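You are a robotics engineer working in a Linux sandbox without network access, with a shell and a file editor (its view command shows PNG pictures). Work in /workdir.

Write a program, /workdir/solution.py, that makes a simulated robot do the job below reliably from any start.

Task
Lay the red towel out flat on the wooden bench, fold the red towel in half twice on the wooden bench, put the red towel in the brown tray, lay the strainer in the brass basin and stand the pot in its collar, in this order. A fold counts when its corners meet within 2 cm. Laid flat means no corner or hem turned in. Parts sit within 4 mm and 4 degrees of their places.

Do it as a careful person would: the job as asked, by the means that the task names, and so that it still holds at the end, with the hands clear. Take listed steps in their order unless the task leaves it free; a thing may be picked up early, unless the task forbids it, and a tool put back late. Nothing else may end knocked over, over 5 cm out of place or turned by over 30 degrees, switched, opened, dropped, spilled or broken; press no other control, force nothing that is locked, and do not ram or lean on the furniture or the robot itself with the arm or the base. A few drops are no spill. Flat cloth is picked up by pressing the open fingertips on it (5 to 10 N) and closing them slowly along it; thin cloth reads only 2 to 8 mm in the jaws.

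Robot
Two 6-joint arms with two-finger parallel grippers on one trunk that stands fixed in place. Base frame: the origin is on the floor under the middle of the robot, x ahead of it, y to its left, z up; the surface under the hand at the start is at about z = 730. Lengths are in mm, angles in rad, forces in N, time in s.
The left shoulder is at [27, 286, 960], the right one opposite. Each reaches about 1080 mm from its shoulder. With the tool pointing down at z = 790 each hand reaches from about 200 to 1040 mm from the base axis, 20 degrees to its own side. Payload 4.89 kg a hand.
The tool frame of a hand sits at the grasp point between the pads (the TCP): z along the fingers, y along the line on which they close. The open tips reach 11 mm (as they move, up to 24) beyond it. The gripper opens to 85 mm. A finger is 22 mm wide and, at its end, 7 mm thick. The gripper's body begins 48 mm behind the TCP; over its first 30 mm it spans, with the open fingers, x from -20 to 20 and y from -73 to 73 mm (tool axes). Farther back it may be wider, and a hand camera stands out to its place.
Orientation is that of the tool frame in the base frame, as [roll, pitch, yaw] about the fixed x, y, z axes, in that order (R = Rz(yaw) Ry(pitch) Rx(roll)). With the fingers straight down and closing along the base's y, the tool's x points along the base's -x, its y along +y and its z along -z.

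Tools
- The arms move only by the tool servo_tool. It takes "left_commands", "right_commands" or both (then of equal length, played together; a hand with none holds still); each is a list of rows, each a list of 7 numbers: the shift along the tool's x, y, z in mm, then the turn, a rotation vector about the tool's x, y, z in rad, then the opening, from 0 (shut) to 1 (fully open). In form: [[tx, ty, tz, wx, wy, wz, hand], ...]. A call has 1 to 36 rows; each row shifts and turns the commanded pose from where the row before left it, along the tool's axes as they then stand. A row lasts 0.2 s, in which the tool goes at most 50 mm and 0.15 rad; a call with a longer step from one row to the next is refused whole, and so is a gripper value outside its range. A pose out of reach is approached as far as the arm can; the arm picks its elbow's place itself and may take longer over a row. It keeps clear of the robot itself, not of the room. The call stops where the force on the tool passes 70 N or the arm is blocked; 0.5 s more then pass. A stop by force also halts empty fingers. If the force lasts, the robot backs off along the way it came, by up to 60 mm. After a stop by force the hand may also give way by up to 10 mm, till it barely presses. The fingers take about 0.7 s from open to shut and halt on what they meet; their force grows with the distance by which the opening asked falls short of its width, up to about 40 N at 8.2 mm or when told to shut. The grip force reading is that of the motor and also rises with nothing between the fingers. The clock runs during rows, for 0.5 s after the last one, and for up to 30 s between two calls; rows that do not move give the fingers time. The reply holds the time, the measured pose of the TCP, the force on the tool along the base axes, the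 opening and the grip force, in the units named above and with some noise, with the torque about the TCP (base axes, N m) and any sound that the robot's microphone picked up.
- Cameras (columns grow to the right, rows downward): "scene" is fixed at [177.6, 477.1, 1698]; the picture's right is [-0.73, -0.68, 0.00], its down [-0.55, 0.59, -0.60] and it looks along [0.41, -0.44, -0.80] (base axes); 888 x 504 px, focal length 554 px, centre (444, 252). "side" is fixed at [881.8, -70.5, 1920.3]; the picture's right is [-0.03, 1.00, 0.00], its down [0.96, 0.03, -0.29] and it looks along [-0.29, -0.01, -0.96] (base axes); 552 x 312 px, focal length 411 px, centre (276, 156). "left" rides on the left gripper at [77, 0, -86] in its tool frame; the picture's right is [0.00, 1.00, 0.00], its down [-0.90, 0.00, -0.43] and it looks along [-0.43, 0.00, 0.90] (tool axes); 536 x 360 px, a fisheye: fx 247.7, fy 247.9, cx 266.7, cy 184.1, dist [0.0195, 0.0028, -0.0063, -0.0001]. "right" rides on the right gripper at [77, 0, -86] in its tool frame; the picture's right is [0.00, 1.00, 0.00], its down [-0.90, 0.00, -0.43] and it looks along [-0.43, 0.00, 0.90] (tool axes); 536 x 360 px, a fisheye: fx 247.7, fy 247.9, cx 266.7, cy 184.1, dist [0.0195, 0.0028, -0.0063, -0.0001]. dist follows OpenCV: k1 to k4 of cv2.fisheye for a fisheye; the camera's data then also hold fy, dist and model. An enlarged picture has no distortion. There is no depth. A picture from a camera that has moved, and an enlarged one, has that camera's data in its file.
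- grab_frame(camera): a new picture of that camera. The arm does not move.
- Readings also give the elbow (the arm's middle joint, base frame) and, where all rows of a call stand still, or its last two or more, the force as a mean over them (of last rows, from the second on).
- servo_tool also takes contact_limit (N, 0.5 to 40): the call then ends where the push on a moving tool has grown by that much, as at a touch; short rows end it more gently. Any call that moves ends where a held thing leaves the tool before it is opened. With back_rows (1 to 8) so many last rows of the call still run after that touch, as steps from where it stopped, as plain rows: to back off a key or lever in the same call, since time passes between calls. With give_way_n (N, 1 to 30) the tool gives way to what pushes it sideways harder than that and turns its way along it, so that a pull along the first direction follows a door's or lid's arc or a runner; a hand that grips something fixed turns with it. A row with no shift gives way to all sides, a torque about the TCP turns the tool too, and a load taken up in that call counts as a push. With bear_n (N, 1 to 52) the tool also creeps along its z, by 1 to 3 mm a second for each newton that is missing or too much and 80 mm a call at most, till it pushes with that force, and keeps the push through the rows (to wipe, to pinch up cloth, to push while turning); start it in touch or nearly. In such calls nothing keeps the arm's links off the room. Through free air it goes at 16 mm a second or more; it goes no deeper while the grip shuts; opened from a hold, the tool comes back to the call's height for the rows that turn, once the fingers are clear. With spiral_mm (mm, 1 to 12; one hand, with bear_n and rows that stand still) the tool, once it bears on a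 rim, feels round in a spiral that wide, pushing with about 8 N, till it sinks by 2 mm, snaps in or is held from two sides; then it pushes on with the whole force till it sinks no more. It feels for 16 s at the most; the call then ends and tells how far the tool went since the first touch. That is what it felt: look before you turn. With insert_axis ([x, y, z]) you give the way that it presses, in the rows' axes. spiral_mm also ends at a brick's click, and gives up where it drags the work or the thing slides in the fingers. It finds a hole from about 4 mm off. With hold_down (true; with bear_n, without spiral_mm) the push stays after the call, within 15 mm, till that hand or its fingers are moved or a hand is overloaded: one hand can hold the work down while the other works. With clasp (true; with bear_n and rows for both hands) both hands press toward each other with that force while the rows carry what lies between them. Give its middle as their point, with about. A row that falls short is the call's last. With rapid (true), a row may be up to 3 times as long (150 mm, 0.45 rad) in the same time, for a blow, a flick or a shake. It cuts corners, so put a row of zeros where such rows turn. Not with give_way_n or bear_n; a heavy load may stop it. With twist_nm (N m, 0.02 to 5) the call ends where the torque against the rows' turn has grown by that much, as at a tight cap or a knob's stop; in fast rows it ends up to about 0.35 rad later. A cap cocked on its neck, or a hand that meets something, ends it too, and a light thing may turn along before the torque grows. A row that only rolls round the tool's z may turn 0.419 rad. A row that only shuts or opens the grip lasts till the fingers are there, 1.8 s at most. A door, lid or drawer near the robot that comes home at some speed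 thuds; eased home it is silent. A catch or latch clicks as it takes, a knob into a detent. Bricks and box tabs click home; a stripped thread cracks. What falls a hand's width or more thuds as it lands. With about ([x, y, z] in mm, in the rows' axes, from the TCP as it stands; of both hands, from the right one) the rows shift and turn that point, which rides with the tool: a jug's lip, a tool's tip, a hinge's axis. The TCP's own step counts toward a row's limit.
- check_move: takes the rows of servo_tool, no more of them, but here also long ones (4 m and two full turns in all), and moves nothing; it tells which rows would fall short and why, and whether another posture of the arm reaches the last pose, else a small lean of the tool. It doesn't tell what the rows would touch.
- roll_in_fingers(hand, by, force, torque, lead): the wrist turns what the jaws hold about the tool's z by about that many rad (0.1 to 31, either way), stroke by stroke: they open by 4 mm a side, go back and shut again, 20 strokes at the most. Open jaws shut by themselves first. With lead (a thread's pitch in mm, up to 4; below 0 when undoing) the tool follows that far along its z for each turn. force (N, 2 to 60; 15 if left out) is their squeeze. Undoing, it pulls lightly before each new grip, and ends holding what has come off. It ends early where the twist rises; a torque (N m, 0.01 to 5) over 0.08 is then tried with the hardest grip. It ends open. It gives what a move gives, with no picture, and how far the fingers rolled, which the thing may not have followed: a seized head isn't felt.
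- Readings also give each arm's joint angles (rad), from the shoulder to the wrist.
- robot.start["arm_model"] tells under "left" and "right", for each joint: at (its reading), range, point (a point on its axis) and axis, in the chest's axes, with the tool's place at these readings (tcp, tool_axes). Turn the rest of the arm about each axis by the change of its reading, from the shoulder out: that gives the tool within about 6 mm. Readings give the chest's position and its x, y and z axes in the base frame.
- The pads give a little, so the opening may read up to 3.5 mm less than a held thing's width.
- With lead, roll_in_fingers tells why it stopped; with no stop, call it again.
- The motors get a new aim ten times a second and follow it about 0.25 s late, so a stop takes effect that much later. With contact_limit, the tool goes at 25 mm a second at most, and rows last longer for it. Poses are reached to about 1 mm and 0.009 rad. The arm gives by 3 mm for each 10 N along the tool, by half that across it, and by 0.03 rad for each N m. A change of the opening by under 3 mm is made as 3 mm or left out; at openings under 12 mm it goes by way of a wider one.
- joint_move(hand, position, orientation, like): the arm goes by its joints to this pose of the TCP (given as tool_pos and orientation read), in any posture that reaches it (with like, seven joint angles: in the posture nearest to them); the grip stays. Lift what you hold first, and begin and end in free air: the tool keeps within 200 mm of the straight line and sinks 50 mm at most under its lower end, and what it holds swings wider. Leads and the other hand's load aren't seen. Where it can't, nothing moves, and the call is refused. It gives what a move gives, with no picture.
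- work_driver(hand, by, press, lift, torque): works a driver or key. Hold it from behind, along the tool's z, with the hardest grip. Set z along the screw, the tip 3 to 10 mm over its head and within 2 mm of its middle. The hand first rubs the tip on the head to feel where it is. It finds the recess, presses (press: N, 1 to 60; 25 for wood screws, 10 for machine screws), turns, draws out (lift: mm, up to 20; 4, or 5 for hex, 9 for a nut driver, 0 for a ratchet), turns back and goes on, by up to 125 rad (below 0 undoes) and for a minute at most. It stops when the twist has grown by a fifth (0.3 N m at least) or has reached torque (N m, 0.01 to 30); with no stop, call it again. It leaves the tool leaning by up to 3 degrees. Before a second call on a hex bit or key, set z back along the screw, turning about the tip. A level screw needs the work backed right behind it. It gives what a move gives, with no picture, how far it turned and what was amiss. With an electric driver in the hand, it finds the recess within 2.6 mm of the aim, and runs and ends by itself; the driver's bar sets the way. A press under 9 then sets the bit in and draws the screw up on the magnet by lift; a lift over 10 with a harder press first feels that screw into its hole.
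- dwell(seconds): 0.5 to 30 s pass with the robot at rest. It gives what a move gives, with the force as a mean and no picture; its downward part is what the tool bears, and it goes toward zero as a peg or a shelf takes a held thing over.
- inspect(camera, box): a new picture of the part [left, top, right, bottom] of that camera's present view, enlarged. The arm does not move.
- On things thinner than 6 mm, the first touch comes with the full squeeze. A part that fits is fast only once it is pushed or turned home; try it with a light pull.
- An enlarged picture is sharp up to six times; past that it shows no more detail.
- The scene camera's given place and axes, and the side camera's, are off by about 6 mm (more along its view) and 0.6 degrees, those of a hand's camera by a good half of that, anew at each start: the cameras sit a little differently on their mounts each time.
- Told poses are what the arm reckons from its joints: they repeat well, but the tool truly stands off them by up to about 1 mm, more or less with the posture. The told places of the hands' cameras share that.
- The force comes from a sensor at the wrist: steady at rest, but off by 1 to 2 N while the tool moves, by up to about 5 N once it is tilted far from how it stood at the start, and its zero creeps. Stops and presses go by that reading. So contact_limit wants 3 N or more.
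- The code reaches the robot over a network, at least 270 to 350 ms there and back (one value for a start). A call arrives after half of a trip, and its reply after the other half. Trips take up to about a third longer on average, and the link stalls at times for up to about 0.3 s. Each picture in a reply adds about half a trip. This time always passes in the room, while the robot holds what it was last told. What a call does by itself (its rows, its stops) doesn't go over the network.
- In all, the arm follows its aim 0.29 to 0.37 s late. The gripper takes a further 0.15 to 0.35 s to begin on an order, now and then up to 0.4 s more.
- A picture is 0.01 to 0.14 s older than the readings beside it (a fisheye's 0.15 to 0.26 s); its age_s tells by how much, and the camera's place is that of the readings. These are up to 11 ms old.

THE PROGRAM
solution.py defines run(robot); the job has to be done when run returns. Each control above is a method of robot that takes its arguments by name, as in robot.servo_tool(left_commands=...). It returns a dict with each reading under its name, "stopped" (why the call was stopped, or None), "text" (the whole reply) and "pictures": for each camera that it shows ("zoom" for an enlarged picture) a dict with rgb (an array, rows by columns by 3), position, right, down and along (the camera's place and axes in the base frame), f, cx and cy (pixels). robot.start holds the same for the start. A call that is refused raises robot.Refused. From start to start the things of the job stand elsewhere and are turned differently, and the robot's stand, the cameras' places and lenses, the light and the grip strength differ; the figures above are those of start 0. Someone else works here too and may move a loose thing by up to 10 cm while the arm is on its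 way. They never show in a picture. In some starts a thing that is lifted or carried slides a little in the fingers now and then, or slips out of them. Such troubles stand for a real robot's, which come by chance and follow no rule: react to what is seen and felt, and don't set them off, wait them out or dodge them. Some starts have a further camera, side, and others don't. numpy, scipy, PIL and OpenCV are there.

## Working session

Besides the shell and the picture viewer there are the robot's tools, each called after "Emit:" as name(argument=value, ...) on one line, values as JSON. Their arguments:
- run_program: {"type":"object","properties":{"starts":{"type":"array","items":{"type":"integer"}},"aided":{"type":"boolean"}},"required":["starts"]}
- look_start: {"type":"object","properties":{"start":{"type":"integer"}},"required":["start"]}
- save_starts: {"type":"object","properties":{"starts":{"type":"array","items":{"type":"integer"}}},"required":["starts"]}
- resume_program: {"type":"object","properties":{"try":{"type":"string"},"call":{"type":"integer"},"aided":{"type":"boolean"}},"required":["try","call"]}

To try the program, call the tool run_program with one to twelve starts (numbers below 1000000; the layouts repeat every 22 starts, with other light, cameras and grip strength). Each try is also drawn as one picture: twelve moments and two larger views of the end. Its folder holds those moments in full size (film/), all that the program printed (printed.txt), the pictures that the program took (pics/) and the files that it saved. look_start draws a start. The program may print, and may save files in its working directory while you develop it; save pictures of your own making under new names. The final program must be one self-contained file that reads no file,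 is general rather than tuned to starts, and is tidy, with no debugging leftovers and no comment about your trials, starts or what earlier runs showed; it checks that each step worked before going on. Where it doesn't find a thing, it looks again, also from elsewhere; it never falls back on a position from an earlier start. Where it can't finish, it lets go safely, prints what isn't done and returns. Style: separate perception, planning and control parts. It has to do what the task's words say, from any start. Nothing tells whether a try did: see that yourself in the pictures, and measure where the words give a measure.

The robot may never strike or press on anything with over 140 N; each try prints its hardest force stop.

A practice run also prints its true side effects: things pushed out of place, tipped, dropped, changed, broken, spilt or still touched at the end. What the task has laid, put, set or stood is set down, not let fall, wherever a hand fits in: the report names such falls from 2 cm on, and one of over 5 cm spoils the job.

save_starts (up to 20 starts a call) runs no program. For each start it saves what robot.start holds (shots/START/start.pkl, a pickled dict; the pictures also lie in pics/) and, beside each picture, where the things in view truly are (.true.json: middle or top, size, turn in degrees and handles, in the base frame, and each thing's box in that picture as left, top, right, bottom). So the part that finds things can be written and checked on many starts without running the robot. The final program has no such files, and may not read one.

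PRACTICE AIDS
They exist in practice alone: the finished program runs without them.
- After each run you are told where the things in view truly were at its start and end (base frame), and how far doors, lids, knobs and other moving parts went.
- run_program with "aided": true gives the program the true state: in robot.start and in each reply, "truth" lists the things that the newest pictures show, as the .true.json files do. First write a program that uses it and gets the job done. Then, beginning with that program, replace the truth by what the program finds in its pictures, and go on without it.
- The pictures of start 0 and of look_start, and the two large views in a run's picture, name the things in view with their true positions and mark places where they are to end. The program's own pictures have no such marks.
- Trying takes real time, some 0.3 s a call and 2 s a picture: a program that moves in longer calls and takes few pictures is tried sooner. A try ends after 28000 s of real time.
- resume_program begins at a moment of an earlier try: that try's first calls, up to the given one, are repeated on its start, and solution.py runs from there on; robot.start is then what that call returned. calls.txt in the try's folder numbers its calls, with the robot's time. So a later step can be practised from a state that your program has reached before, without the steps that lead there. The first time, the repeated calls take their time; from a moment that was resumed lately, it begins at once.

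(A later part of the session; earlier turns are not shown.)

```bash
cd /workdir && cat src/42_eyes.py src/44_scene.py src/50_towel.py src/70_run.py
```

```text
class Eyes:
    """The hand cameras. mount holds how far each sits off its told place: a shift, then a turn."""

    def __init__(self, robot, arms):
        self.robot, self.arms = robot, arms
        self.mount = {hand: np.zeros(6) for hand in HANDS}
        self.first = {hand: (robot.start['pictures'][hand], arms.pose(hand)) for hand in HANDS}

    def finished(self, hand, picture):
        return dict(remounted(picture, self.mount[hand]), clear=clear_of_fingers(picture, self.arms.pose(hand)))

    def shift(self, hand, by):
        """Correct the camera's place by this much in the base frame, as the hand now stands."""
        picture, then = self.first[hand]
        axes = np.array([picture['right'], picture['down'], picture['along']])
        self.mount[hand][:3] += axes @ then.axes() @ self.arms.pose(hand).axes().T @ by

    def frame(self, hand):
        return self.finished(hand, self.robot.grab_frame(camera=hand)['pictures'][hand])

    def close_up(self, hand, points):
        """An enlarged picture that takes in these points."""
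        (picture, then), now = self.first[hand], self.arms.pose(hand)
        pixels = project(picture, then.tcp() + (points - now.tcp()) @ now.axes() @ then.axes().T)
        size = np.array(picture['rgb'].shape[1::-1])
        low = np.clip(pixels.min(0), [60, 0], size - [120, 60])
        high = np.clip(pixels.max(0), low + 60, size - [60, 0])
        reply = self.robot.inspect(camera=hand, box=[int(v) for v in (*low, *high)])
        return self.finished(hand, reply['pictures']['zoom'])


class Scene:
    """Where the bench, the tray and the brass parts were last seen."""

    def __init__(self, arms, eyes):
        self.arms, self.eyes = arms, eyes
        self.bench, self.tray, self.parts = None, None, {}

    def search(self, hand, poses, finders):
        """Look from one pose after another, till each of the finders has found its thing."""
        found = dict.fromkeys(finders)
        for pose in poses:
            self.arms.go({hand: pose})
            picture = self.eyes.frame(hand)
            found = {name: found[name] or finder(picture) for name, finder in finders.items()}
            if all(found.values()):
                return found
        raise Trouble('not in sight: the ' + ', the '.join(name for name in found if not found[name]))

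    def over_bench(self, *places):
        return [eye_pose(self.bench.low + place[:2], 400, place[2]) for place in places]

    def find_bench(self):
        poses = [eye_pose(np.array(xy), 480, lean=-0.3) for xy in ((430, 330), (380, 120), (520, 540))]
        self.bench = self.arms.bench = self.search('left', poses, {'bench': find_bench})['bench']

    def find_tray(self):
        poses = self.over_bench((140, 350, 0), (250, 500, 0), (260, 300, -1))
        self.tray = self.search('right', poses, {'tray': partial(find_tray, bench=self.bench)})['tray']

    def find_towel(self):
        poses = self.over_bench((300, 1020, 0), (300, 760, 0), (520, 950, 0))
        return self.search('left', poses, {'towel': partial(find_towel, bench=self.bench, tray=self.tray, res=2.0)})['towel']

    def find_parts(self, *parts):
        poses = self.over_bench((380, 350, 0), (470, 330, -1.3), (300, 480, 0), (480, 560, -1.3))
        finders = {part.name: partial(spot_part, bench=self.bench, part=part) for part in parts}
        self.parts.update(self.search('right', poses, finders))

    def survey(self):
        self.find_bench()
        self.find_parts(BASIN, STRAINER, POT)
        self.find_tray()

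    def clearance(self, xy):
        return np.min([thing.clearance(xy) for thing in (self.tray, *self.parts.values())], 0)


# ---------------------------------------------------------------------------
# The job: the towel
# ---------------------------------------------------------------------------

class TowelWork:
    """folds: how often the towel has been folded; turns: how often the open towel was laid down anew."""

    def __init__(self, arms, eyes, scene):
        self.arms, self.eyes, self.scene, self.bench = arms, eyes, scene, scene.bench
        self.spot = self.last_held = self.last_seen = work_spot(scene.bench, scene.tray, scene.parts.values())
        self.parked = {hand: Pose(self.spot + [-60, SIDE[hand] * 470], 250) for hand in HANDS}
        self.folds, self.turns = 0, 0

    def hand_for(self, xy):
        return 'right' if stretch('left', Pose(xy, 0.0)) > 770 or xy[1] < self.spot[1] - 250 else 'left'

    def look_at(self, xy, yaw=0.0, aside=0.0, hand=None):
        hand = hand or ('left' if xy[1] > self.spot[1] - 200 else 'right')
        self.arms.go({**self.parked, hand: eye_pose(xy + [0, aside], 500 - abs(aside) / 3, yaw)})
        return find_towel(self.eyes.close_up(hand, circle(xy, 330)), self.bench, self.scene.tray)

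    def look(self):
        towel = self.look_at(self.last_seen) or self.look_at(self.scene.find_towel().middle)
        for yaw in (0.0, np.pi / 2, -np.pi / 2):
            if towel and not towel.whole:
                towel = self.look_at((towel.outline.min(0) + towel.outline.max(0)) / 2, yaw)
        if not towel:
            raise Trouble('the towel is not in sight')
        return towel

    def calibrate(self, towel):
        """Seen from one place with the hand turned half round, the towel shifts by twice the camera's error."""
        for hand in HANDS:
            first, second = (self.look_at(towel.middle, yaw, hand=hand) for yaw in (-np.pi / 2, np.pi / 2))
            if first and second and first.whole and second.whole and dist(first.middle, second.middle) < 36:
                self.eyes.shift(hand, np.r_[first.middle - second.middle, 0] / 2)

    def let_go(self, hands):
        self.arms.go(*letting_go(self.arms.poses(hands)))

    def recover(self):
        """Set down whatever is still held, and get the hands off the cloth."""
        arms = self.arms
        poses = {hand: pose for hand, pose in arms.poses().items() if arms.opening(hand) < 15 or pose.h < 40}
        if poses:
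            shift = self.spot - np.mean([pose.xy for pose in poses.values()], 0)
            if any(pose.h > 40 for pose in poses.values()):
                over = {hand: pose.but(xy=pose.xy + shift, lean=(0, 0), gap=0.0) for hand, pose in poses.items()}
                arms.go(over, alter(over, h=35))
            self.let_go(poses)

    def take(self, pinches):
        arms = self.arms
        above = {hand: pinch.open(110) for hand, pinch in pinches.items()}
        arms.go({**self.parked, **above})
        down = arms.press(above, max(pinch.press for pinch in pinches.values()))
        arms.go(down, Leg({hand: pinch.shut(down[hand].h) for hand, pinch in pinches.items()}, rows=10),
                {hand: pinch.shut(down[hand].h + 9) for hand, pinch in pinches.items()})
        if any(arms.opening(hand) <= 1.0 for hand in pinches):
            raise Trouble('the cloth was not caught')

    def trail(self, pinch, lift):
        hand = self.hand_for(pinch.xy)
        self.take({hand: pinch})
        self.arms.go({hand: pinch.shut(lift)}, *trail_path(hand, np.minimum(self.spot, self.bench.high - 310)))
        self.last_held, self.last_seen = self.arms.pose(hand).xy, self.spot
        self.let_go([hand])

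    def span(self):
        return dist(*(pose.xy for pose in self.arms.poses().values()))

    def spread(self, towel, pinches, slack):
        """Lay the towel down from these two pinches; with slack between them, draw it taut first."""
        arms, plan = self.arms, Spread(pinches, self.spot, towel.middle)
        self.take(plan.pinches)
        arms.go(alter(arms.poses(), h=90))
        if slack:
            arms.go(plan.raised())
            arms.go(plan.stretched(), contact_limit=4)
        ready, swing_out, land = plan.fling(self.span() - 15 * slack)
        arms.go(*ready)
        arms.go(*swing_out, rapid=True)
        arms.go(*land)
        self.last_seen = self.spot
        self.let_go(HANDS)

    def unfold(self, towel):
        tips = [tip for tip in towel.tips if self.scene.clearance(tip.xy) > 45 and not too_far(self.hand_for(tip.xy), tip.xy)]
        if len(tips) < 2:
            return self.trail(fetching(towel, self.scene), 430)
        hem, ends = best_hem(towel, tips), far_ends(tips)
        if hem or dist(ends[0].xy, ends[1].xy) > DIAGONAL:
            return self.spread(towel, [Pinch(tip.xy, tip.inward) for tip in hem or ends], slack=True)
        tip = max(tips, key=lambda tip: dist(tip.xy, self.last_held) + 150 * max(0, tip.cornerness - 0.15))
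        return self.trail(Pinch(tip.xy, tip.inward).turned(0.0), 120)

    def stroke(self, strokes):
        """Make those of the strokes for which there is room."""
        strokes = [stroke for stroke in strokes if self.scene.clearance(stroke.ends()).min() > 35]
        for hand in HANDS:
            legs = [leg for stroke in strokes if self.hand_for(stroke.stand) == hand for leg in stroke.legs(hand)]
            if legs:
                self.arms.go({**self.parked, **alter(legs[0].goals, h=100)}, *legs)

    def smooth(self, strokes):
        self.stroke(strokes)
        sheet = read_sheet(self.look())
        if not sheet:
            raise Trouble('the towel lies open no more')
        return sheet

    def sweep(self, sheet):
        """Sweep out the flaps on top for as long as that helps."""
        for margin in (18, 26, 18, 26):
            before, flaps = sheet, sorted(sheet.flaps_on_top()[:6], key=lambda flap: flap.xy[0])
            if flaps:
                sheet = self.smooth([sweeping(flap.xy - flap.outward * (max(flap.depth, 22) + margin), flap.outward)
                                     for flap in flaps])
            if before.missing - sheet.missing <= 0.3 * sum(flap.depth for flap in flaps):
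                break
        return sheet

    def curls(self, towel, height):
        """A stroke for each corner that stands higher than this."""
        views = [self.look_at(towel.middle, aside=aside) for aside in (180, -180)]
        if not all(view and view.whole for view in views):
            raise Trouble('the towel is not where it was')
        standing = corner_heights(*views, parallax=360 / 440) > height
        return list(map(uncurling, towel.corners()[standing], towel.diagonals()[standing]))

    def flatten(self, sheet):
        """Smooth the open towel. Returns it as it then lies, and whether that is flat and in place for folding."""
        sheet, leeway = self.sweep(sheet), min(self.turns, 5)
        if sheet.worst > 24 or abs(sheet.axes[1][1]) < 0.95 or dist(sheet.towel.middle, self.spot) > 70:
            return sheet, False
        curls = self.curls(sheet.towel, 11)
        for _ in range(2):
            if curls:
                sheet = self.smooth(curls)
                curls = self.curls(sheet.towel, 14 + leeway)
        return sheet, not curls and sheet.worst < 10 + leeway

    def fold(self, plan):
        self.take(plan.pinches)
        self.arms.go(*plan.legs())
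        self.arms.go(*plan.laid())
        self.folds += 1
        self.last_seen = np.mean(list(plan.ends.values()), 0) - 0.4 * plan.drop * plan.way
        self.let_go(plan.pinches)

    def stow(self, packet):
        self.scene.find_tray()
        pinch, legs = stowing(packet, self.scene.tray)
        self.take({'right': pinch})
        self.arms.go(*legs)
        self.last_seen = self.scene.tray.xy
        self.let_go(['right'])
        self.scene.find_tray()

    def step(self):
        """Look at the towel and do the next thing that it needs. Returns whether it lies folded in the tray."""
        towel = self.look()
        if self.folds and not is_folded(towel, self.folds):
            self.folds = 0
        if self.folds == 2:
            if self.scene.tray.clearance(towel.outline).max() < -6:
                return True
            self.stow(towel)
        elif self.folds:
            self.fold(second_fold(towel, self.scene.tray))
        elif sheet := read_sheet(towel):
            sheet, flat = self.flatten(sheet)
            if flat:
                self.fold(first_fold(sheet.towel))
            else:
                self.turns += 1
                self.spread(sheet.towel, hem_to_turn(sheet), slack=False)
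        else:
            self.unfold(towel)
        return False

    def do(self):
        self.calibrate(self.look())
        for _ in range(STEPS):
            try:
                if self.step():
                    return
            except Trouble:
                self.recover()
        raise Trouble('the towel would not go as it should')


def run(robot):
    arms = Arms(robot)
    eyes = Eyes(robot, arms)
    scene = Scene(arms, eyes)
    scene.survey()
    TowelWork(arms, eyes, scene).do()
    brass = BrassWork(arms, eyes, scene)
    brass.stack(STRAINER)
    brass.stack(POT)
```

```bash
cd /workdir && cat src/24_brass.py src/34_stack.py src/60_brass.py
```

```text
# ---------------------------------------------------------------------------
# Perception: the brass parts
# ---------------------------------------------------------------------------

@dataclass(frozen=True)
class Part:
    """A round part. profile: radius and height from the foot up; seat and grip: the heights at
    which it bears the next part and to which the fingertips go; upset: its tilt when it has fallen."""
    name: str
    profile: tuple
    seat: float = 0.0
    grip: float = 0.0
    upset: float = 0.0
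    foot: tuple = (0.0, 0.0, 0.0)
    lean: tuple = (0.0, 0.0)

    @property
    def height(self):
        return self.profile[-1][1]

    @property
    def radius(self):
        return max(self.profile)[0]

    @property
    def middle(self):
        return self.on_axis(max(self.profile)[1])

    @property
    def xy(self):
        return self.middle[:2]

    def place(self, points):
        return self.foot + points @ swing(self.lean).T

    def on_axis(self, height):
        return self.place(np.array([0, 0, height]))

    def clearance(self, xy):
        return np.linalg.norm(xy - self.xy, axis=-1) - self.radius

    def put(self, middle, lean):
        part = replace(self, lean=np.array(lean, float))
        return replace(part, foot=part.foot + (middle - part.middle))

    def seated_in(self, base):
        return replace(self, foot=base.on_axis(base.seat), lean=base.lean)

    def rings(self):
        profile = np.vstack([np.linspace(a, b, int(dist(a, b) / 4) + 1, endpoint=False)
                             for a, b in zip(self.profile, self.profile[1:])] + [self.profile[-1]])
        return np.array([circle(np.zeros(2), radius, height - BENCH_Z, 90) for radius, height in profile])

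    def surface(self):
        return self.place(np.vstack(self.rings()))


BASIN = Part('basin', ((56.8, 0), (61.5, 6.9), (68.1, 27.3), (69.2, 40)), seat=32)
STRAINER = Part('strainer', ((64, 0), (65.2, 2.8), (28.6, 2.8), (28.6, 18)), seat=3, grip=5, upset=0.35)
POT = Part('pot', ((23.2, 0), (25.2, 16.3), (35.6, 30.3), (39.9, 44.2), (36.5, 58.9), (21, 73.8), (20.7, 88.6),
                   (26.9, 96)), grip=71, upset=1.5)


def spot_part(picture, bench, part):
    """The part roughly where a picture from above shows it, or None."""
    h = max(part.profile)[1] + 4
    view = Map(picture, bench.low, bench.high, 2.0, h)
    brass = ndimage.binary_fill_holes((view.yellow > view.wood()[2] + 0.25) | (view.rgb[..., 1] > 228))
    score, xy = view.best_match(brass, part.put(np.zeros(3), (0, 0)).clearance)
    return part.put(at_height(xy, h), (0, 0)) if score > 0.55 else None


def upsets(part):
    """The ways in which a part that has fallen about there may lie."""
    h = 3 + part.radius * np.sin(part.upset)
    return [part.put(at_height(part.xy, h), part.upset * way) for way in direction(np.arange(0, 6.2, np.pi / 6))]


def silhouette(part, picture):
    """The part's points that make its outline in a picture: in its own frame, in pixels, and the way out there."""
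    rings = part.rings()
    pixels = project(picture, part.place(rings))
    outward = unit(np.roll(pixels, 1, 1) - np.roll(pixels, -1, 1))[..., ::-1] * [1, -1]
    outward *= np.sign((outward * (pixels - pixels.mean(1, keepdims=True))).sum(-1, keepdims=True))
    fine = (pixels - pixels.min((0, 1))) * 980 / np.ptp(pixels, axis=(0, 1)).max() + 10.5
    body = np.zeros((1000, 1000), np.uint8)
    for band in zip(fine, fine[1:]):
        cv2.fillConvexPoly(body, cv2.convexHull(np.vstack(band).astype(np.int32)), 1)
    column, row = np.moveaxis((fine + 2 * outward).astype(int), -1, 0)
    keep = (body[row, column] == 0) & sees(picture, pixels + 4 * outward) & sees(picture, pixels - 4 * outward)
    return rings[keep], pixels[keep], outward[keep]


def brass_edges(picture, pixels, outward, reach):
    """How far outward of these pixels, within reach, the brass ends, and whether it is seen to end at all."""
    yellow = colour_layers(picture['rgb'])[2]
    yellow = np.clip(yellow - np.percentile(yellow[picture['clear'] > 0], 40), 0.08, 0.45)
    steps = np.arange(-reach - 3, reach + 3.1, 0.5)
    line = (pixels[:, None] + steps[:, None] * outward[:, None]).astype(np.float32)

    def slope(layer, blur):
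        return ndimage.gaussian_filter1d(cv2.remap(layer, line, None, cv2.INTER_LINEAR), blur, axis=1, order=1)

    fall = -slope(yellow, 3) * sees(picture, line + 3 * outward[:, None]) * (1 - 0.4 * abs(steps) / steps[-1])
    rough = steps[np.argmax(fall, 1)]
    change = (slope(picture['rgb'].astype(np.float32), 1.5) ** 2).sum(-1) * (abs(steps - rough[:, None]) < 3.1)
    return (change ** 2 @ steps) / ((change ** 2).sum(1) + 1e-9), fall.max(1) > 0.015


def match_outline(part, picture, reach):
    """Points of the part's outline, the pixels where the brass ends near them, and the way out in mm a pixel."""
    size = dist(picture['position'], part.on_axis(part.height / 2)) / picture['f']
    points, pixels, outward = silhouette(part, picture)
    if len(points) < 20:
        raise Trouble(f'the {part.name} is out of view')
    offset, found = brass_edges(picture, pixels, outward, reach / size)
    return points, pixels + offset[:, None] * outward, size * outward * found[:, None]


@dataclass
class Fit:
    """share: how much of the part's outline the pictures bear out."""
    part: Part
    share: float
    mount: np.ndarray = None


def fit_part(part, pictures, with_mount=False):
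    """Move the part till its outline lies on the brass in all pictures; with_mount, the camera on its hand too."""
    leeway = np.array([10, 10, 3, 0.1, 0.1] + with_mount * [3.5, 3.5, 3.5, 0.006, 0.006, 0.006])

    def state(change):
        views = [remounted(picture, change[5:]) for picture in pictures] if with_mount else pictures
        return part.put(part.middle + change[:3], part.lean + change[3:5]), views

    def misses(change):
        moved, views = state(change)
        return [((project(view, moved.place(points)) - edge) * outward).sum(1)
                for view, (points, edge, outward) in zip(views, matches)]

    def cost(change, outlier):
        return np.r_[outlier * np.arctan(np.concatenate(misses(change)) / outlier), change / leeway]

    change = np.zeros(len(leeway))
    for reach in (14, 14, 7, 3, 2):
        moved, views = state(change)
        matches = [match_outline(moved, view, reach) for view in views]
        change = optimize.least_squares(cost, change, args=(reach / 3,), x_scale=leeway, max_nfev=15).x
    share = min(((abs(miss) < 1) & outward.any(1)).mean() for miss, (_, _, outward) in zip(misses(change), matches))
    return Fit(state(change)[0], share, change[5:])


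def still_there(part, picture):
    return match_outline(part, picture, 5)[2].any(1).mean() > 0.4


def fit_collar(strainer, pictures):
    """The strainer shifted to where the bright rim of its collar is; in the basin it has no outline of its own."""
    shifts = np.stack(np.meshgrid(*[np.arange(-8, 8.1, 0.8)] * 3), -1).reshape(-1, 3)
    rings = np.array([circle(np.zeros(2), radius, strainer.height - BENCH_Z, 36) for radius in (24.9, 27.3, 29.7)])
    ridge = np.zeros(len(shifts))
    for picture in pictures:
        pixels = project(picture, strainer.place(rings)[:, None] + shifts[:, None])
        inner, rim, outer = ndimage.map_coordinates(colour_layers(picture['rgb'])[0], pixels.T[::-1], order=1).T
        ridge += np.clip(rim - np.maximum(inner, outer), 0, 0.25).mean(1)
    return Fit(replace(strainer, foot=strainer.foot + shifts[np.argmax(ridge)]), 4 * ridge.max() / len(pictures))


# ---------------------------------------------------------------------------
# Planning: the brass parts
# ---------------------------------------------------------------------------

def place_of(part, basin):
    strainer = STRAINER.seated_in(basin)
    return strainer if part.name == strainer.name else part.seated_in(strainer)


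def in_line(part, others, yaw):
    """By how many mm the other parts reach into a slanting view of this one."""
    line = part.xy + np.outer([-90, 90], direction(yaw))
    return sum(max(0, part.radius + 10 - other.clearance(line).min()) for other in others)


def side_views(part, others, bench):
    """Two poses of the right hand that see the part at a slant, clearly and about square to each other."""
    middle = part.on_axis(part.height / 2)
    slant = 0.75 + (middle[2] - BENCH_Z) / 350
    poses = [eye_pose(middle[:2], 290 * np.cos(slant), yaw, slant, slant - 0.45).shifted([0, 0, middle[2] - BENCH_Z])
             for yaw in np.arange(-2.2, 0.9, 0.2)]

    def cost(pair):
        unfit = sum(abs(overreach('right', pose)) + (pose.yaw > 0.1 and pose.camera()[1] < bench.low[1] + 200)
                    for pose in pair)
        return 1000 * unfit + sum(in_line(part, others, pose.yaw) for pose in pair) + 60 * np.cos(pair[0].yaw - pair[1].yaw) ** 2

    return min(combinations(poses, 2), key=cost)


def grip_pose(part, others):
    """The open fingers round the part's top, along its axis."""
    yaw = min(np.arange(-1.8, 0.9, 0.2), key=lambda yaw: in_line(part, others, yaw) + 5 * abs(yaw + 0.4))
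    x, y, z = part.on_axis(part.grip)
    return Pose(np.array([x, y]), z - BENCH_Z, yaw, part.lean, 80.0)


def carried(part, start, end):
    """Where a held part is once the hand has gone from start to end."""
    turn = end.axes() @ start.axes().T
    return replace(part, foot=end.tcp() + turn @ (part.foot - start.tcp()),
                   lean=start.with_axes(turn @ swing(part.lean) @ TOOL_DOWN).lean)


def pose_to_set(part, pose, goal):
    """The pose in which the hand that now holds the part would hold it like goal."""
    turned = pose.tipped(np.subtract(goal.lean, part.lean))
    return turned.shifted(goal.foot - carried(part, pose, turned).foot)


def round_about(pose):
    """The pose, then those close round it, for a part that stops on the rim of its place."""
    ways = direction(np.pi / 3 * np.array([0, 3, 1, 4, 2, 5]))
    return [pose, *(pose.shifted(pose.axes()[:, :2] @ (3.5 * way)) for way in ways)]


def way_round(start, goal, radius, others):
    """Places by way of which a load of this radius passes the other parts."""
    line, places = np.linspace(start, goal, 30)[3:-3], []
    for other in others:
        nearest = line[np.argmin(other.clearance(line))]
        lacking = radius + 22 - other.clearance(nearest)
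        if lacking > 0:
            places.append(nearest + lacking * unit(nearest - other.xy))
    return places


def righting(pot):
    """The grip across the lip of a pot that lies on its side, then the poses that turn it upright in the air."""
    x, y, z = pot.on_axis(pot.height)
    footward, tilt = unit(pot.lean), np.hypot(*pot.lean)
    plans = []
    for angle, flip, turn in product((0.9, 1.15), (-np.pi, 0, np.pi), np.arange(-3, 3.1, 0.5)):
        grip = Pose(np.array([x, y]), z - BENCH_Z, heading(footward) + flip, (tilt - angle) * footward, 80.0).backed(-17)
        poses = [pose_to_set(pot, grip, pot.put(at_height(pot.xy, 66), share * pot.lean)) for share in (1, 0.7, 0.35, 0)]
        last, spin = poses[-1], Rotation.from_euler('z', turn).as_matrix()
        plans.append([grip, *poses, last.but(yaw=last.yaw + turn, lean=spin[:2, :2] @ last.lean)])

    def cost(poses):
        unfit = sum(abs(overreach('right', pose)) + (abs(wrist_roll('right', pose)) > 2.85) for pose in poses)
        return 10 * unfit + 0.2 * abs(poses[-1].yaw - poses[-2].yaw) + np.hypot(*poses[-1].lean)

    return min(plans, key=cost)


# ---------------------------------------------------------------------------
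# The job: the brass parts
# ---------------------------------------------------------------------------

class BrassWork:
    """The right hand does all of this."""

    def __init__(self, arms, eyes, scene):
        self.arms, self.eyes, self.scene, self.parts = arms, eyes, scene, scene.parts

    def pose(self):
        return self.arms.pose('right')

    def go(self, *poses, step=44.0, rows=1, **options):
        return self.arms.go(*(Leg({'right': pose}, step, rows) for pose in poses), **options)

    def others(self, *parts):
        return [other for other in self.parts.values() if all(other.clearance(part.xy) > 0 for part in parts)]

    def pictures_of(self, part):
        pictures, middle = [], part.on_axis(part.height / 2)
        for pose in side_views(part, self.others(part), self.scene.bench):
            self.go(pose)
            pictures.append(self.eyes.close_up('right', middle + 1.5 * (part.surface() - middle)))
        return pictures

    def measured(self, part, pictures, least=0.4, may_be_upset=False):
        best = fit_part(part, pictures)
        if best.share < least and may_be_upset:
            best = max((fit_part(guess, pictures) for guess in upsets(part)), key=lambda fit: fit.share)
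        if best.share < least:
            raise Trouble(f'the {part.name} is not where it was')
        return best.part

    def hover(self, grip):
        """Bring the open hand near this grip and take a picture from there."""
        over = grip.backed(55)
        self.go(over.but(h=max(over.h, 145)), over)
        return self.eyes.frame('right')

    def calibrate(self):
        strainer = self.parts['strainer']
        pictures = [*self.pictures_of(strainer), self.hover(grip_pose(strainer, self.others(strainer)))]
        self.go(self.pose().but(h=145))
        fit = fit_part(strainer, pictures, with_mount=True)
        if fit.share < 0.5 or np.linalg.norm(fit.mount[:3]) > 20:
            raise Trouble('the strainer is not where it was')
        self.parts['strainer'], self.eyes.mount['right'] = fit.part, fit.mount

    def grip(self, part, pose):
        width = 2 * part.profile[-1][0]
        if self.go(pose, step=5, contact_limit=6):
            raise Trouble(f'the fingers met the {part.name} from above')
        self.go(pose.but(gap=width), pose.but(gap=width, squeeze=True), rows=3)
        if abs(self.arms.opening('right') - width) > 5:
            raise Trouble(f'the {part.name} was not caught')

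    def lift(self, part, z):
        """Raise the held part till its foot is at z, and level it. Returns where it then is."""
        start = self.pose()
        goal = replace(part, foot=np.array([*part.foot[:2], z]), lean=np.zeros(2))
        self.go(start.shifted([0, 0, (z - part.foot[2]) / 2]), pose_to_set(part, start, goal), step=20)
        return carried(part, start, self.pose())

    def carry(self, part, pose, others):
        start = self.pose()
        places = [*way_round(start.xy, pose.xy, part.radius, others), pose.xy]
        self.go(*(start.but(xy=xy) for xy in places), pose, step=25)

    def lower(self, pose):
        if not self.go(pose, step=3, contact_limit=5):
            raise Trouble('there is nothing to set the part on')

    def let_go(self):
        pose = self.pose().but(gap=80.0, squeeze=False)
        self.go(pose.backed(5), rows=4)
        self.go(pose.backed(50), pose.backed(50).but(h=max(pose.h + 50, 145)))

    def stand_up(self, pot):
        grip, *turning = righting(pot)
        self.measured(pot, [self.hover(grip)])
        self.grip(pot, grip)
        self.go(*(pose.but(gap=self.pose().gap, squeeze=True) for pose in turning), step=20)
        self.lower(self.pose().shifted([0, 0, -35]))
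        self.let_go()

    def held_above(self, part, z):
        """Lift the part and see how it sits in the fingers. One picture cannot tell a slight lean."""
        seen = self.measured(self.lift(part, z), [self.eyes.frame('right')])
        if np.hypot(*seen.lean) < 0.07:
            seen = seen.put(seen.middle, (0, 0))
        return self.lift(seen, z) if seen.foot[2] < z - 5 else seen

    def set_into(self, part, base, others):
        depth = base.height - base.seat
        held = self.held_above(part, base.surface()[:, 2].max() + 4 + part.height - part.grip)
        seated = pose_to_set(held, self.pose(), part.seated_in(base))
        self.carry(part, seated.backed(depth + 6), others)
        if not still_there(self.parts['basin'], self.eyes.frame('right')):
            raise Trouble('the basin is not where it was')
        for pose in round_about(seated):
            self.go(pose.backed(depth + 6), step=5)
            self.lower(pose.backed(-7))
            if self.pose().h < seated.h + depth / 2:
                return self.let_go()
            self.go(self.pose().backed(6), step=5)
        raise Trouble(f'the {part.name} would not go into the {base.name}')

    def check_seat(self, part):
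        """Look at the part in its place. If it sits askew, grip it again."""
        basin = self.parts['basin']
        pictures = self.pictures_of(basin if part is STRAINER else place_of(part, basin))
        goal = place_of(part, self.measured(basin, pictures, 0.2))
        fit = (fit_collar if part is STRAINER else fit_part)(goal, pictures)
        if fit.share < 0.2:
            raise Trouble(f'the {part.name} is not seen in its place')
        self.parts[part.name] = fit.part
        if dist(fit.part.foot, goal.foot) > 3.2 or dist(fit.part.lean, goal.lean) > 0.06:
            grip = grip_pose(fit.part, [])
            self.hover(grip)
            self.grip(part, grip)
            raise Trouble(f'the {part.name} sits askew')

    def try_to_stack(self, part):
        self.scene.find_parts(*{BASIN, part, POT})
        if not self.eyes.mount['right'].any():
            self.calibrate()
        pictures = self.pictures_of(self.parts['basin'])
        basin = self.parts['basin'] = self.measured(self.parts['basin'], pictures)
        base = basin if part is STRAINER else fit_collar(place_of(STRAINER, basin), pictures).part
        pictures = self.pictures_of(self.parts[part.name])
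        loose = self.measured(self.parts[part.name], pictures, may_be_upset=True)
        if np.hypot(*loose.lean) > 0.8:
            self.stand_up(loose)
            raise Trouble(f'the {part.name} had fallen over')
        grip, others = grip_pose(loose, self.others(loose)), self.others(loose, base)
        loose = self.measured(loose, [*pictures, self.hover(grip)])
        self.grip(loose, grip)
        taken = self.pose()
        try:
            self.set_into(loose, base, others)
            self.check_seat(part)
        except Trouble:
            if self.pose().squeeze and self.arms.holds('right', 20):
                self.go(self.pose().backed(25), step=10)
                self.carry(part, taken.backed(35), others)
                self.lower(taken.backed(-15))
            raise

    def stack(self, part):
        retry(7, partial(self.try_to_stack, part), self.let_go)
```

```bash
cd /workdir && cat dev/mk.sh dev/x.sh dev/setup.py dev/e52.py dev/e54.py dev/pr.py dev/debug.py dev/st.py; ls dev
```

```text
#!/bin/bash
cd /workdir; cat src/*.py "$@" dev/debug.py > solution.py; python3 -m py_compile solution.py
#!/bin/bash
cd /workdir; echo "$3" > dev/_o.py; dev/rs.sh $1 dev/_o.py dev/pr.py dev/$2.py; date +%T
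def setup(robot, mount=None):
    T = SPY.truth
    if 'wooden bench' not in T: pic('left', None, 'cal')
    bx, by, _ = T['wooden bench']['top']; bench = Bench([bx, by]-BENCH_SIZE/2, [bx, by]+BENCH_SIZE/2)
    a = Arms(robot, bench); eyes = Eyes(robot, a); scene = Scene(a, eyes); scene.bench = bench
    t = T.get('brown tray', {'centre': [bx-270, by-250], 'yaw': -90}); scene.tray = Tray(np.array(t['centre'][:2]), np.radians(t['yaw']+90))
    scene.parts['basin'] = BASIN.put(np.array(T.get('brass basin', {'centre': [bx-40, by-180, 755]})['centre']), (0, 0))
    if mount is not None: eyes.mount['left'][:3] = mount
    SPY.tag = 'look'
    return TowelWork(a, eyes, scene)
def sc(p, r=170, tag='sc'):
    P = SPY.start['pictures']['scene']; px = project(P, np.array(p, float)); k = r * P['f'] / dist(p, P['position'])
    pic('scene', [max(0, px[0]-k), max(0, px[1]-k), min(887, px[0]+k), min(503, px[1]+k)], tag)
def near(w, xy, yaw, hand='left', d=130, lean=.55):
    a = w.arms; P = Pose(np.zeros(2), 0, yaw, lean*direction(yaw))
    ray = P.axes() @ unit([-.12, 0, 1]); P = P.shifted(np.array([*xy, 735]) - (d+75)*ray - P.camera())
    a.go({hand: P.but(h=P.h+60)}, {hand: P}); SPY.tag = 'z'; return w.eyes.close_up(hand, circle(xy, 45, 5))
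STEPS = 13
def st(tag, c, r=90, z=740): sc([*c[:2], z], r, tag); SPY.say('ST', tag, corners().astype(int).tolist())
def _fold(self, plan):
    arms = self.arms; n = str(self.folds + 1)
    SPY.say('ST', 'pre' + n, corners().astype(int).tolist()); self.take(plan.pinches)
    SPY.say('GAP', [(h[0], arms.opening(h), p.xy.round().tolist()) for h, p in plan.pinches.items()])
    pic('right', None, 'took' + n); arms.go(*plan.legs()); st('hang' + n, arms.pose('right').xy, 200, 820); arms.go(*plan.laid()); self.folds += 1
    self.last_seen = np.mean(list(plan.ends.values()), 0) - 0.4 * plan.drop * plan.way
    self.let_go(plan.pinches); SPY.tag = 'f' + n
TowelWork.fold = _fold
class Done(Exception): pass
_stow = TowelWork.stow
def _stow2(self, t):
    st('pre3', t.middle, 150); _stow(self, t); SPY.tag = 'f3'; t = self.look(); is_folded(t, 2); st('end', t.middle, 150); raise Done
TowelWork.stow = _stow2
def run(robot):
    arms = Arms(robot); eyes = Eyes(robot, arms); scene = Scene(arms, eyes); scene.survey()
    TowelWork(arms, eyes, scene).do()
def run(robot):
    global IDX; IDX = ORDER
    w = setup(robot, MOUNT); a = w.arms; t = w.look(); ends = middle_line(t, 1); along = unit(ends[1] - ends[0]); H = 'right'
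    pin = Ridge(ends[0] + S * along, yaw_for(perp(along), 0), GAP, 22); edge = w.bench.low[0]
    w.take({H: pin}); drop = (412 - GAP) / 2; a.go(Leg({H: pin.shut(drop + 40)}, step=20))
    for v in VARS:
        c, way, yaw = (np.array([edge, -120]), np.array([1., 0]), np.pi / 2) if v == 'edge' else (np.array([470., -100]), np.array([0, -1.]), 0)
        P = lambda ahead, h, lean=0: {H: Pose(c + ahead * way, h, yaw, -lean * way, 0.0)}
        if v == 'edge':
            a.go(Leg(P(-35, drop + 40, .3), step=22), Leg(P(-35, 60, .3), step=25), Leg(P(-35, 60, .3), rows=3)); scn('hang', c, 130, 730, H)
            a.go(Leg(P(40, 45, .6), step=15), Leg(P(drop + 30, 25, .6), step=18), Leg(P(drop + 50, 14, .6), step=10))
        else:
            a.go(Leg(P(-220, drop + 35), step=22), Leg(P(-220, drop + 35), rows=5)); scn('hang', c - 220 * way, 130, 830, H)
            if v == 'shallow': a.go(Leg(P(-190, drop + 15), step=18), Leg(P(40, drop - 45), step=25))
            if v == 'fast': a.go(Leg(P(-160, drop + 15), step=40), Leg(P(40, drop - 45), step=48))
            a.go(Leg(P(drop - 20, 22, .6), step=16), Leg(P(drop, 14, .6), step=10))
        scn('== ' + v, c + 70 * way, 130, 750, H)
        if v != VARS[-1]: a.go(Leg(P(80, drop - 30), step=20), Leg(P(50, drop + 40), step=20))
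    w.let_go([H]); a.go(w.parked); scn('free', c + 90 * way, 130, 750, H)
def spread_(): K = corners(); return [(K[:, i] - (K[2, i] if i < 2 else 730)).astype(int).tolist() for i in range(3)] + [round(max(dist(a[:n], b[:n]) for a, b in combinations(K, 2))) for n in (2, 3)]
def say(tag, hand='left'): print(tag, corners()[2, :2], *spread_(), SPY.truth['red towel']['top_z'], SPY.state[hand + '_finger_gap'])
def zoom(tag, hand='left', box=(117, 70, 417, 290)): pic(hand, box, tag); say(tag, hand)
def scn(tag, c, r=200, z=760, hand='left'): sc([*c, z], r, tag); say(tag, hand)
IDX = [0, 1, 2, 3]
def order():
    global IDX
    K = corners(); r = sorted(np.argsort(K[:, 1])[:2], key=lambda k: -K[k, 2]); l = sorted(np.argsort(K[:, 1])[2:], key=lambda k: K[k, 2]); IDX = r + l
def spread_(): K = corners()[IDX]; return [(K[:, i] - (K[2, i] if i < 2 else 730)).astype(int).tolist() for i in range(3)] + [round(max(dist(a[:n], b[:n]) for a, b in combinations(K, 2))) for n in (2, 3)]

# ---- development hooks ----
import pickle, time
class Spy:
    def __init__(s, robot):
        s.r = robot; s.start = robot.start; s.Refused = robot.Refused; s.n = 0; s.truth = {}; s.state = robot.start; s.tag = ''; s.log = open('log.txt', 'w'); s.t0 = time.time(); s.note(robot.start)
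        for cam in ('left', 'right', 'scene'):
            if cam not in s.start.setdefault('pictures', {}):
                o = robot.grab_frame(camera=cam); s.start['pictures'].update(o['pictures'])
                for t in o.get('truth') or []: s.truth[t['name']] = t
        if 'left_tool_pos' not in s.start:
            o = robot.dwell(seconds=.5); s.start.update({k: v for k, v in o.items() if k != 'pictures'})
    def note(s, o):
        for t in o.get('truth') or []: s.truth[t['name']] = t
        if 'left_tool_pos' in o: s.state = o
        for k, p in (o.get('pictures') or {}).items():
            if o is s.start: break
            s.n += 1
            pickle.dump(dict(p, truth=dict(s.truth), state={k: v for k, v in s.state.items() if k not in ('pictures', 'truth')}), open(f'p{s.n:03d}_{s.tag}.pkl', 'wb'))
            t = s.truth.get('red towel', {})
            s.say(f'pic {s.n} {s.tag}', np.array(t.get('own_corners', []), int).tolist(), t.get('lies_open'), t.get('top_z'))
        return o
    def say(s, *a): print(*a, file=s.log, flush=True)
    def __getattr__(s, name):
        def call(**k):
            o = s.note(getattr(s.r, name)(**k))
            if name == 'servo_tool':
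                ex = ' | '.join(l[:260] for l in o['text'].split('\n') if not l.startswith(('left_', 'right_', 'time', 'chest', 'left joints', 'right joints', 'truth')))
                s.say(f"  [{time.time()-s.t0:.0f}] t={o['time']}", *[f"{h[0]} {np.round(np.array(o[h+'_tool_pos'])-[0,0,730],1).tolist()} F{o[h+'_wrist_force']} g{o[h+'_finger_gap']}" for h in HANDS if h+'_commands' in k], ex)
            if name == 'servo_tool' and 'reach' in o['text']: s.say('   joints', o['left_joint angles'], o['right_joint angles'])
            if name == 'check_move': s.say('check', o['text'][:400].replace('\n', ' | '))
            return o
        return call
_run = run
def run(robot):
    global SPY
    SPY = Spy(robot)
    try: _run(SPY)
    except Exception as e:
        import traceback; SPY.say(traceback.format_exc()); print('EXC', repr(e)[:150])
def corners(): return np.array(SPY.truth['red towel']['own_corners'])
def pic(cam, box=None, tag=''):
    SPY.tag = tag
    o = SPY.grab_frame(camera=cam) if box is None else SPY.inspect(camera=cam, box=[int(v) for v in box])
    return next(iter(o['pictures'].values()))
def _tagged(cls, names):
    for n in names:
        def mk(f, n):
            def g(self, *a, **k):
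                SPY.tag = n; SPY.say('==', n)
                try: return f(self, *a, **k)
                except Trouble as e: SPY.tag = n+'X'; SPY.say('!!', n, e); raise
            return g
        if hasattr(cls, n): setattr(cls, n, mk(getattr(cls, n), n))
_tagged(TowelWork, ['trail', 'spread', 'stroke', 'curls', 'fold', 'stow'])

_tagged(BrassWork, ['try_to_stack', 'calibrate', 'grip', 'set_into', 'check_seat', 'stand_up'])
_tagged(Scene, ['find_bench', 'find_tray', 'find_parts'])
_NAMES = {'basin': 'brass basin', 'strainer': 'brass strainer', 'pot': 'brass water pot'}
def _fit(f):
    def g(part, pictures, **k):
        r = f(part, pictures, **k); q = r.part; t = SPY.truth.get(_NAMES[q.name]); c = q.on_axis(q.height/2)
        SPY.say('fit', q.name, len(pictures), c.round(1), 'lean', np.degrees(q.lean).round(1), 'dfoot', (q.foot-part.foot).round(1), 'share %.2f' % r.share, t and ((c-t['centre']).round(1).tolist(), t['tilt']))
        return r
    return g
fit_part, fit_collar = _fit(fit_part), _fit(fit_collar)

_ei = Eyes.__init__
def _eyes_init(self, *a): _ei(self, *a); SPY.truth['mount'] = self.mount
Eyes.__init__ = _eyes_init
_tagged(TowelWork, ['calibrate', 'recover'])
def _bench(f):
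    def g(self):
        f(self); b = self.bench
        SPY.truth.setdefault('wooden bench', {'top': [*(b.low + b.high) / 2, 730]})
    return g
Scene.find_bench = _bench(Scene.find_bench)

def _logged(name, show):
    f = globals()[name]
    def g(*a, **k):
        r = f(*a, **k); SPY.say('--', name, show(r, *a)); return r
    globals()[name] = g
_logged('corner_heights', lambda r, *a: r.round().ravel())
_logged('is_folded', lambda r, t, n: (n, r, t.size().round(), round(t.share, 3), round(Checks(t, 1).disorder(), 3)))
_logged('read_sheet', lambda r, t: (round(t.share, 2), r and [(int(f.depth), int(np.degrees(heading(f.outward))), 'T' * any(f is g for g in r.flaps_on_top())) for f in r.flaps]))
import sys,re,numpy as np
from itertools import combinations
for d in sys.argv[1:]:
    print(d[5:],end=' '); idx=None; last=None
    for l in open(d+'/log.txt'):
        if l.startswith('GAP'): print(' gaps',[g[1] for g in eval(l[4:])],end='')
        if l.startswith('!!'): print('\n ',l.strip()[:70],end='')
        if l.startswith('pic') and '[[' in l: last=np.array(eval(l[l.index('[['):l.index(']]')+2]))-[0,0,730]
        if l.startswith('-- is_folded'):
            r=re.sub(r'np\.\w+\(|array\(|[()]|np\.| |_','',l[13:].strip()); K=last[idx]
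            if r[0]=='1': print('\n f1 right',(K[0]-K[1]).tolist(),'left',(K[3]-K[2]).tolist(),r[2:],end='')
            else: print('\n f2',*[k+str((K[:,i]-(K[2,i] if i<2 else 0)).tolist()).replace(' ','') for i,k in enumerate('xyz')],'planar %.0f 3d %.0f'%tuple(max(np.linalg.norm((a-b)[:n]) for a,b in combinations(K,2)) for n in (2,3)),r[2:],end='')
        if not l.startswith('ST '): continue
        tag=l.split()[1]; K=np.array(eval(l[l.index('[['):]))-[0,0,730]
        if tag=='pre1':
            c=K[:,:2]-K[:,:2].mean(0); idx=[np.argmax(c@s) for s in ([-1,-1],[1,-1],[1,1],[-1,1])]; print('\n flat z',K[idx,2].tolist(),end='')
        if tag=='hang2': print(' hang',K[idx,2].tolist(),end='')
    print()
_m.py
_o.py
base.py
bl.sh
calls.sh
cen.py
debug.py
e1.py
e10.py
e11.py
e12.py
e13.py
e14.py
e15.py
e16.py
e17.py
e18.py
e19.py
e2.py
e20.py
e21.py
e22.py
e23.py
e24.py
e25.py
e26.py
e27.py
e28.py
e29.py
e3.py
e30.py
e31.py
e32.py
e33.py
e34.py
e35.py
e36.py
e37.py
e38.py
e39.py
e4.py
e40.py
e41.py
e42.py
e43.py
e44.py
e45.py
e46.py
e47.py
e48.py
e49.py
e5.py
e50.py
e51.py
e52.py
e53.py
e54.py
e6.py
e7.py
e8.py
e9.py
ed.py
fl.py
hist.py
last.sh
lib.py
lib2.py
m.png
m1.png
m2.png
mk.sh
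mont.py
pr.py
prof.py
raw.py
rs.sh
seg0.py
setup.py
show.py
st.py
summ.py
summ2.py
t_br0.py
t_br1.py
t_br2.py
t_br3.py
t_br4.py
t_br5.py
t_c1.py
t_c2.py
t_c3.py
t_col.py
t_corn.py
t_lat.py
t_mask.py
t_mesh.py
t_scene.py
t_sheet.py
tl.py
vis.py
x.sh
```

```bash
cd /workdir && python3 dev/st.py runs/084_* ; for r in 085 086 087 088; do cat runs/${r}_*/printed.txt; done
```

```text
084_start154 
 flat z [2, 5, 1, 6] gaps [2.4, 2.4]
 f1 right [6, 13, 4] left [-6, 4, 4] True,[154.,421.],0.522,0.014 gaps [3.1] hang [36, 19, 28, 28]
 f2 x[12,5,0,-6] y[-31,6,0,2] z[3,4,9,13] planar 38 3d 39 True,[156.,215.],0.268,0.004
  !! stow stopped in row 28 (right hand): the arm was blocked (forearm o
084_start155 
 flat z [9, 1, 2, 16] gaps [2.5, 2.5]
 f1 right [2, -3, 12] left [8, -17, 17] True,[153.,412.],0.504,0.006 gaps [3.2] hang [21, 25, 2, 36]
 f2 x[-25,-21,0,-2] y[-27,-23,0,-32] z[1,2,2,21] planar 37 3d 37 True,[160.,225.],0.28,0.028
 f2 x[-29,-27,0,-10] y[-23,-22,0,-41] z[6,7,7,27] planar 42 3d 47 False,[162.,237.],0.296,0.054
084_start156 
 flat z [7, 1, 7, 4] gaps [2.4, 2.4]
 f1 right [7, 11, -1] left [-2, 1, 22] True,[150.,411.],0.504,0.001 gaps [3.5] hang [39, 19, 33, 34]
 f2 x[38,0,0,-2] y[-38,6,0,3] z[1,1,2,21] planar 58 3d 61 True,[148.,213.],0.255,0.006
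  !! stow stopped in row 30 (right hand): the arm was blocked (forearm o
 f2 x[7,-2,0,-11] y[15,-6,0,23] z[8,7,5,1] planar 30 3d 31 False,[145.,220.],0.256,0.096
084_start158 
  !! calibrate a pose was out of reach
084_start159 
 flat z [3, 19, 1, 6] gaps [2.4, 2.4]
 f1 right [-2, 9, 8] left [-12, 8, 0] True,[153.,416.],0.513,0.011 gaps [3.6] hang [33, 23, 24, 24]
 f2 x[-11,-7,0,-13] y[-9,0,0,4] z[1,4,14,11] planar 14 3d 19 True,[153.,213.],0.266,0.0
 f2 x[-12,-8,0,-9] y[6,6,0,5] z[6,12,21,21] planar 13 3d 20 True,[154.,211.],0.268,0.002
084_start161 
 flat z [19, 9, 1, 1] gaps [2.4, 2.4]
 f1 right [2, 12, 21] left [-4, 9, -3] True,[153.,418.],0.515,0.009 gaps [3.6] hang [35, 26, 31, 30]
 f2 x[22,-13,0,-4] y[-36,4,0,9] z[1,8,13,2] planar 53 3d 54 True,[156.,217.],0.27,0.007
 f2 x[-24,-19,0,-18] y[-6,6,0,-14] z[6,13,21,10] planar 25 3d 29 True,[159.,225.],0.284,0.024
084_start163 
 flat z [1, 1, 3, 7] gaps [2.3, 2.3]
 f1 right [-2, 3, -1] left [-1, 0, 7] True,[153.,417.],0.515,0.001 gaps [3.1] hang [28, 17, 30, 34]
 f2 x[34,12,0,0] y[-35,14,0,-1] z[1,1,6,10] planar 54 3d 54 True,[151.,215.],0.261,0.007
 f2 x[4,8,0,-3] y[5,20,0,-9] z[16,11,16,22] planar 31 3d 33 True,[157.,225.],0.283,0.014
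084_start164 
 flat z [1, 1, 1, 13] gaps [2.4, 2.4]
 f1 right [-1, 1, 2] left [-2, 5, 7] True,[154.,418.],0.52,0.012 gaps [3.7] hang [26, 22, 30, 65]
 f2 x[-11,-9,0,-12] y[-5,6,0,-30] z[1,2,13,17] planar 36 3d 39 False,[167.,214.],0.259,0.225
 flat z [14, 10, 7, 13] gaps [2.4, 2.4]
 f1 right [3, 10, 17] left [2, 4, 15] True,[153.,420.],0.523,0.007 gaps [3.7] hang [37, 24, 32, 29]
084_start166 
 flat z [1, 1, 1, 5] gaps [2.4, 2.4]
 f1 right [-3, 5, -4] left [-25, 14, -1] True,[153.,415.],0.51,0.007 gaps [3.6] hang [28, 18, 37, 29]
 f2 x[-16,-22,0,-21] y[-8,22,0,9] z[4,1,16,12] planar 31 3d 35 True,[151.,213.],0.26,0.001
 f2 x[-20,-17,0,-26] y[30,42,0,1] z[11,6,23,28] planar 45 3d 48 False,[160.,233.],0.289,0.04
084_start168 
  !! trail the cloth was not caught
  !! trail the cloth was not caught
  !! trail the cloth was not caught
  !! spread stopped in row 17 (right hand): the held thing left the tool
 flat z [1, 1, 1, 8] gaps [2.7, 2.3]
084_start173 
 flat z [11, 1, 1, 16] gaps [2.6, 2.6]
 f1 right [-2, 7, 4] left [-6, -21, 17] True,[152.,416.],0.513,0.003 gaps [3.8] hang [30, 22, 23, 41]
 f2 x[-5,1,0,-5] y[-14,-3,0,-19] z[1,1,15,28] planar 20 3d 32 True,[158.,215.],0.27,0.001
 f2 x[-4,-1,0,-7] y[1,3,0,-21] z[6,7,24,33] planar 25 3d 36 True,[170.,226.],0.285,0.01
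084_start175 
 flat z [1, 9, 5, 1] gaps [2.8, 2.8]
 f1 right [1, -2, 6] left [10, -14, -1] True,[150.,414.],0.509,0.0 gaps [5.3] hang [26, 26, 24, 40]
 f2 x[-6,1,0,15] y[-10,-4,0,-9] z[1,10,15,13] planar 21 3d 24 True,[153.,211.],0.263,0.01
 f2 x[-5,-1,0,12] y[-4,-3,0,-16] z[6,14,17,17] planar 21 3d 24 True,[158.,220.],0.275,0.008
EXC Trouble('a pose was out of reach')
start [488. -74.  20.]
60 54 [488. -69.  19.]
60 44 [483. -70.  21.]
60 32 [478. -68.  22.]
60 20 [453. -61.  23.]
hang [ 282. -165.] [30, 25, 0, -11] [-1, 0, 0, -7] [-110, -128, -114, -104] 41 44 813.0 3.1
== edge [ 353. -168.] [3, -12, 0, 3] [-8, -7, 0, -3] [6, 1, 9, 13] 16 20 773.0 3.1
hang [416. 129.] [-3, -16, 0, -5] [-15, -13, 0, 13] [30, 17, 29, 38] 28 35 961.0 3.1
== fast [415. -84.] [-12, -13, 0, -1] [-12, 8, 0, -4] [7, 1, 6, 14] 20 21 775.0 3.1
hang [413. 130.] [-6, -17, 0, -6] [-18, -12, 0, 14] [28, 13, 25, 36] 32 36 958.0 3.1
== shallow [415. -83.] [-12, -13, 0, -1] [-14, 7, 0, -5] [6, 1, 5, 14] 21 22 773.0 3.1
free [415. -83.] [-12, -13, 0, -1] [-14, 7, 0, -5] [6, 1, 5, 14] 21 22 753.0 85.3
hang [425. 117.] [-2, -1, 0, -3] [-18, -22, 0, 11] [42, 27, 24, 32] 33 33 959.0 4.4
== fast [426. -93.] [-5, 4, 0, 0] [-25, -3, 0, -4] [11, 1, 7, 18] 25 26 770.0 4.4
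free [426. -93.] [-5, 4, 0, 1] [-26, -4, 0, -4] [11, 1, 7, 18] 26 27 752.0 85.3
```

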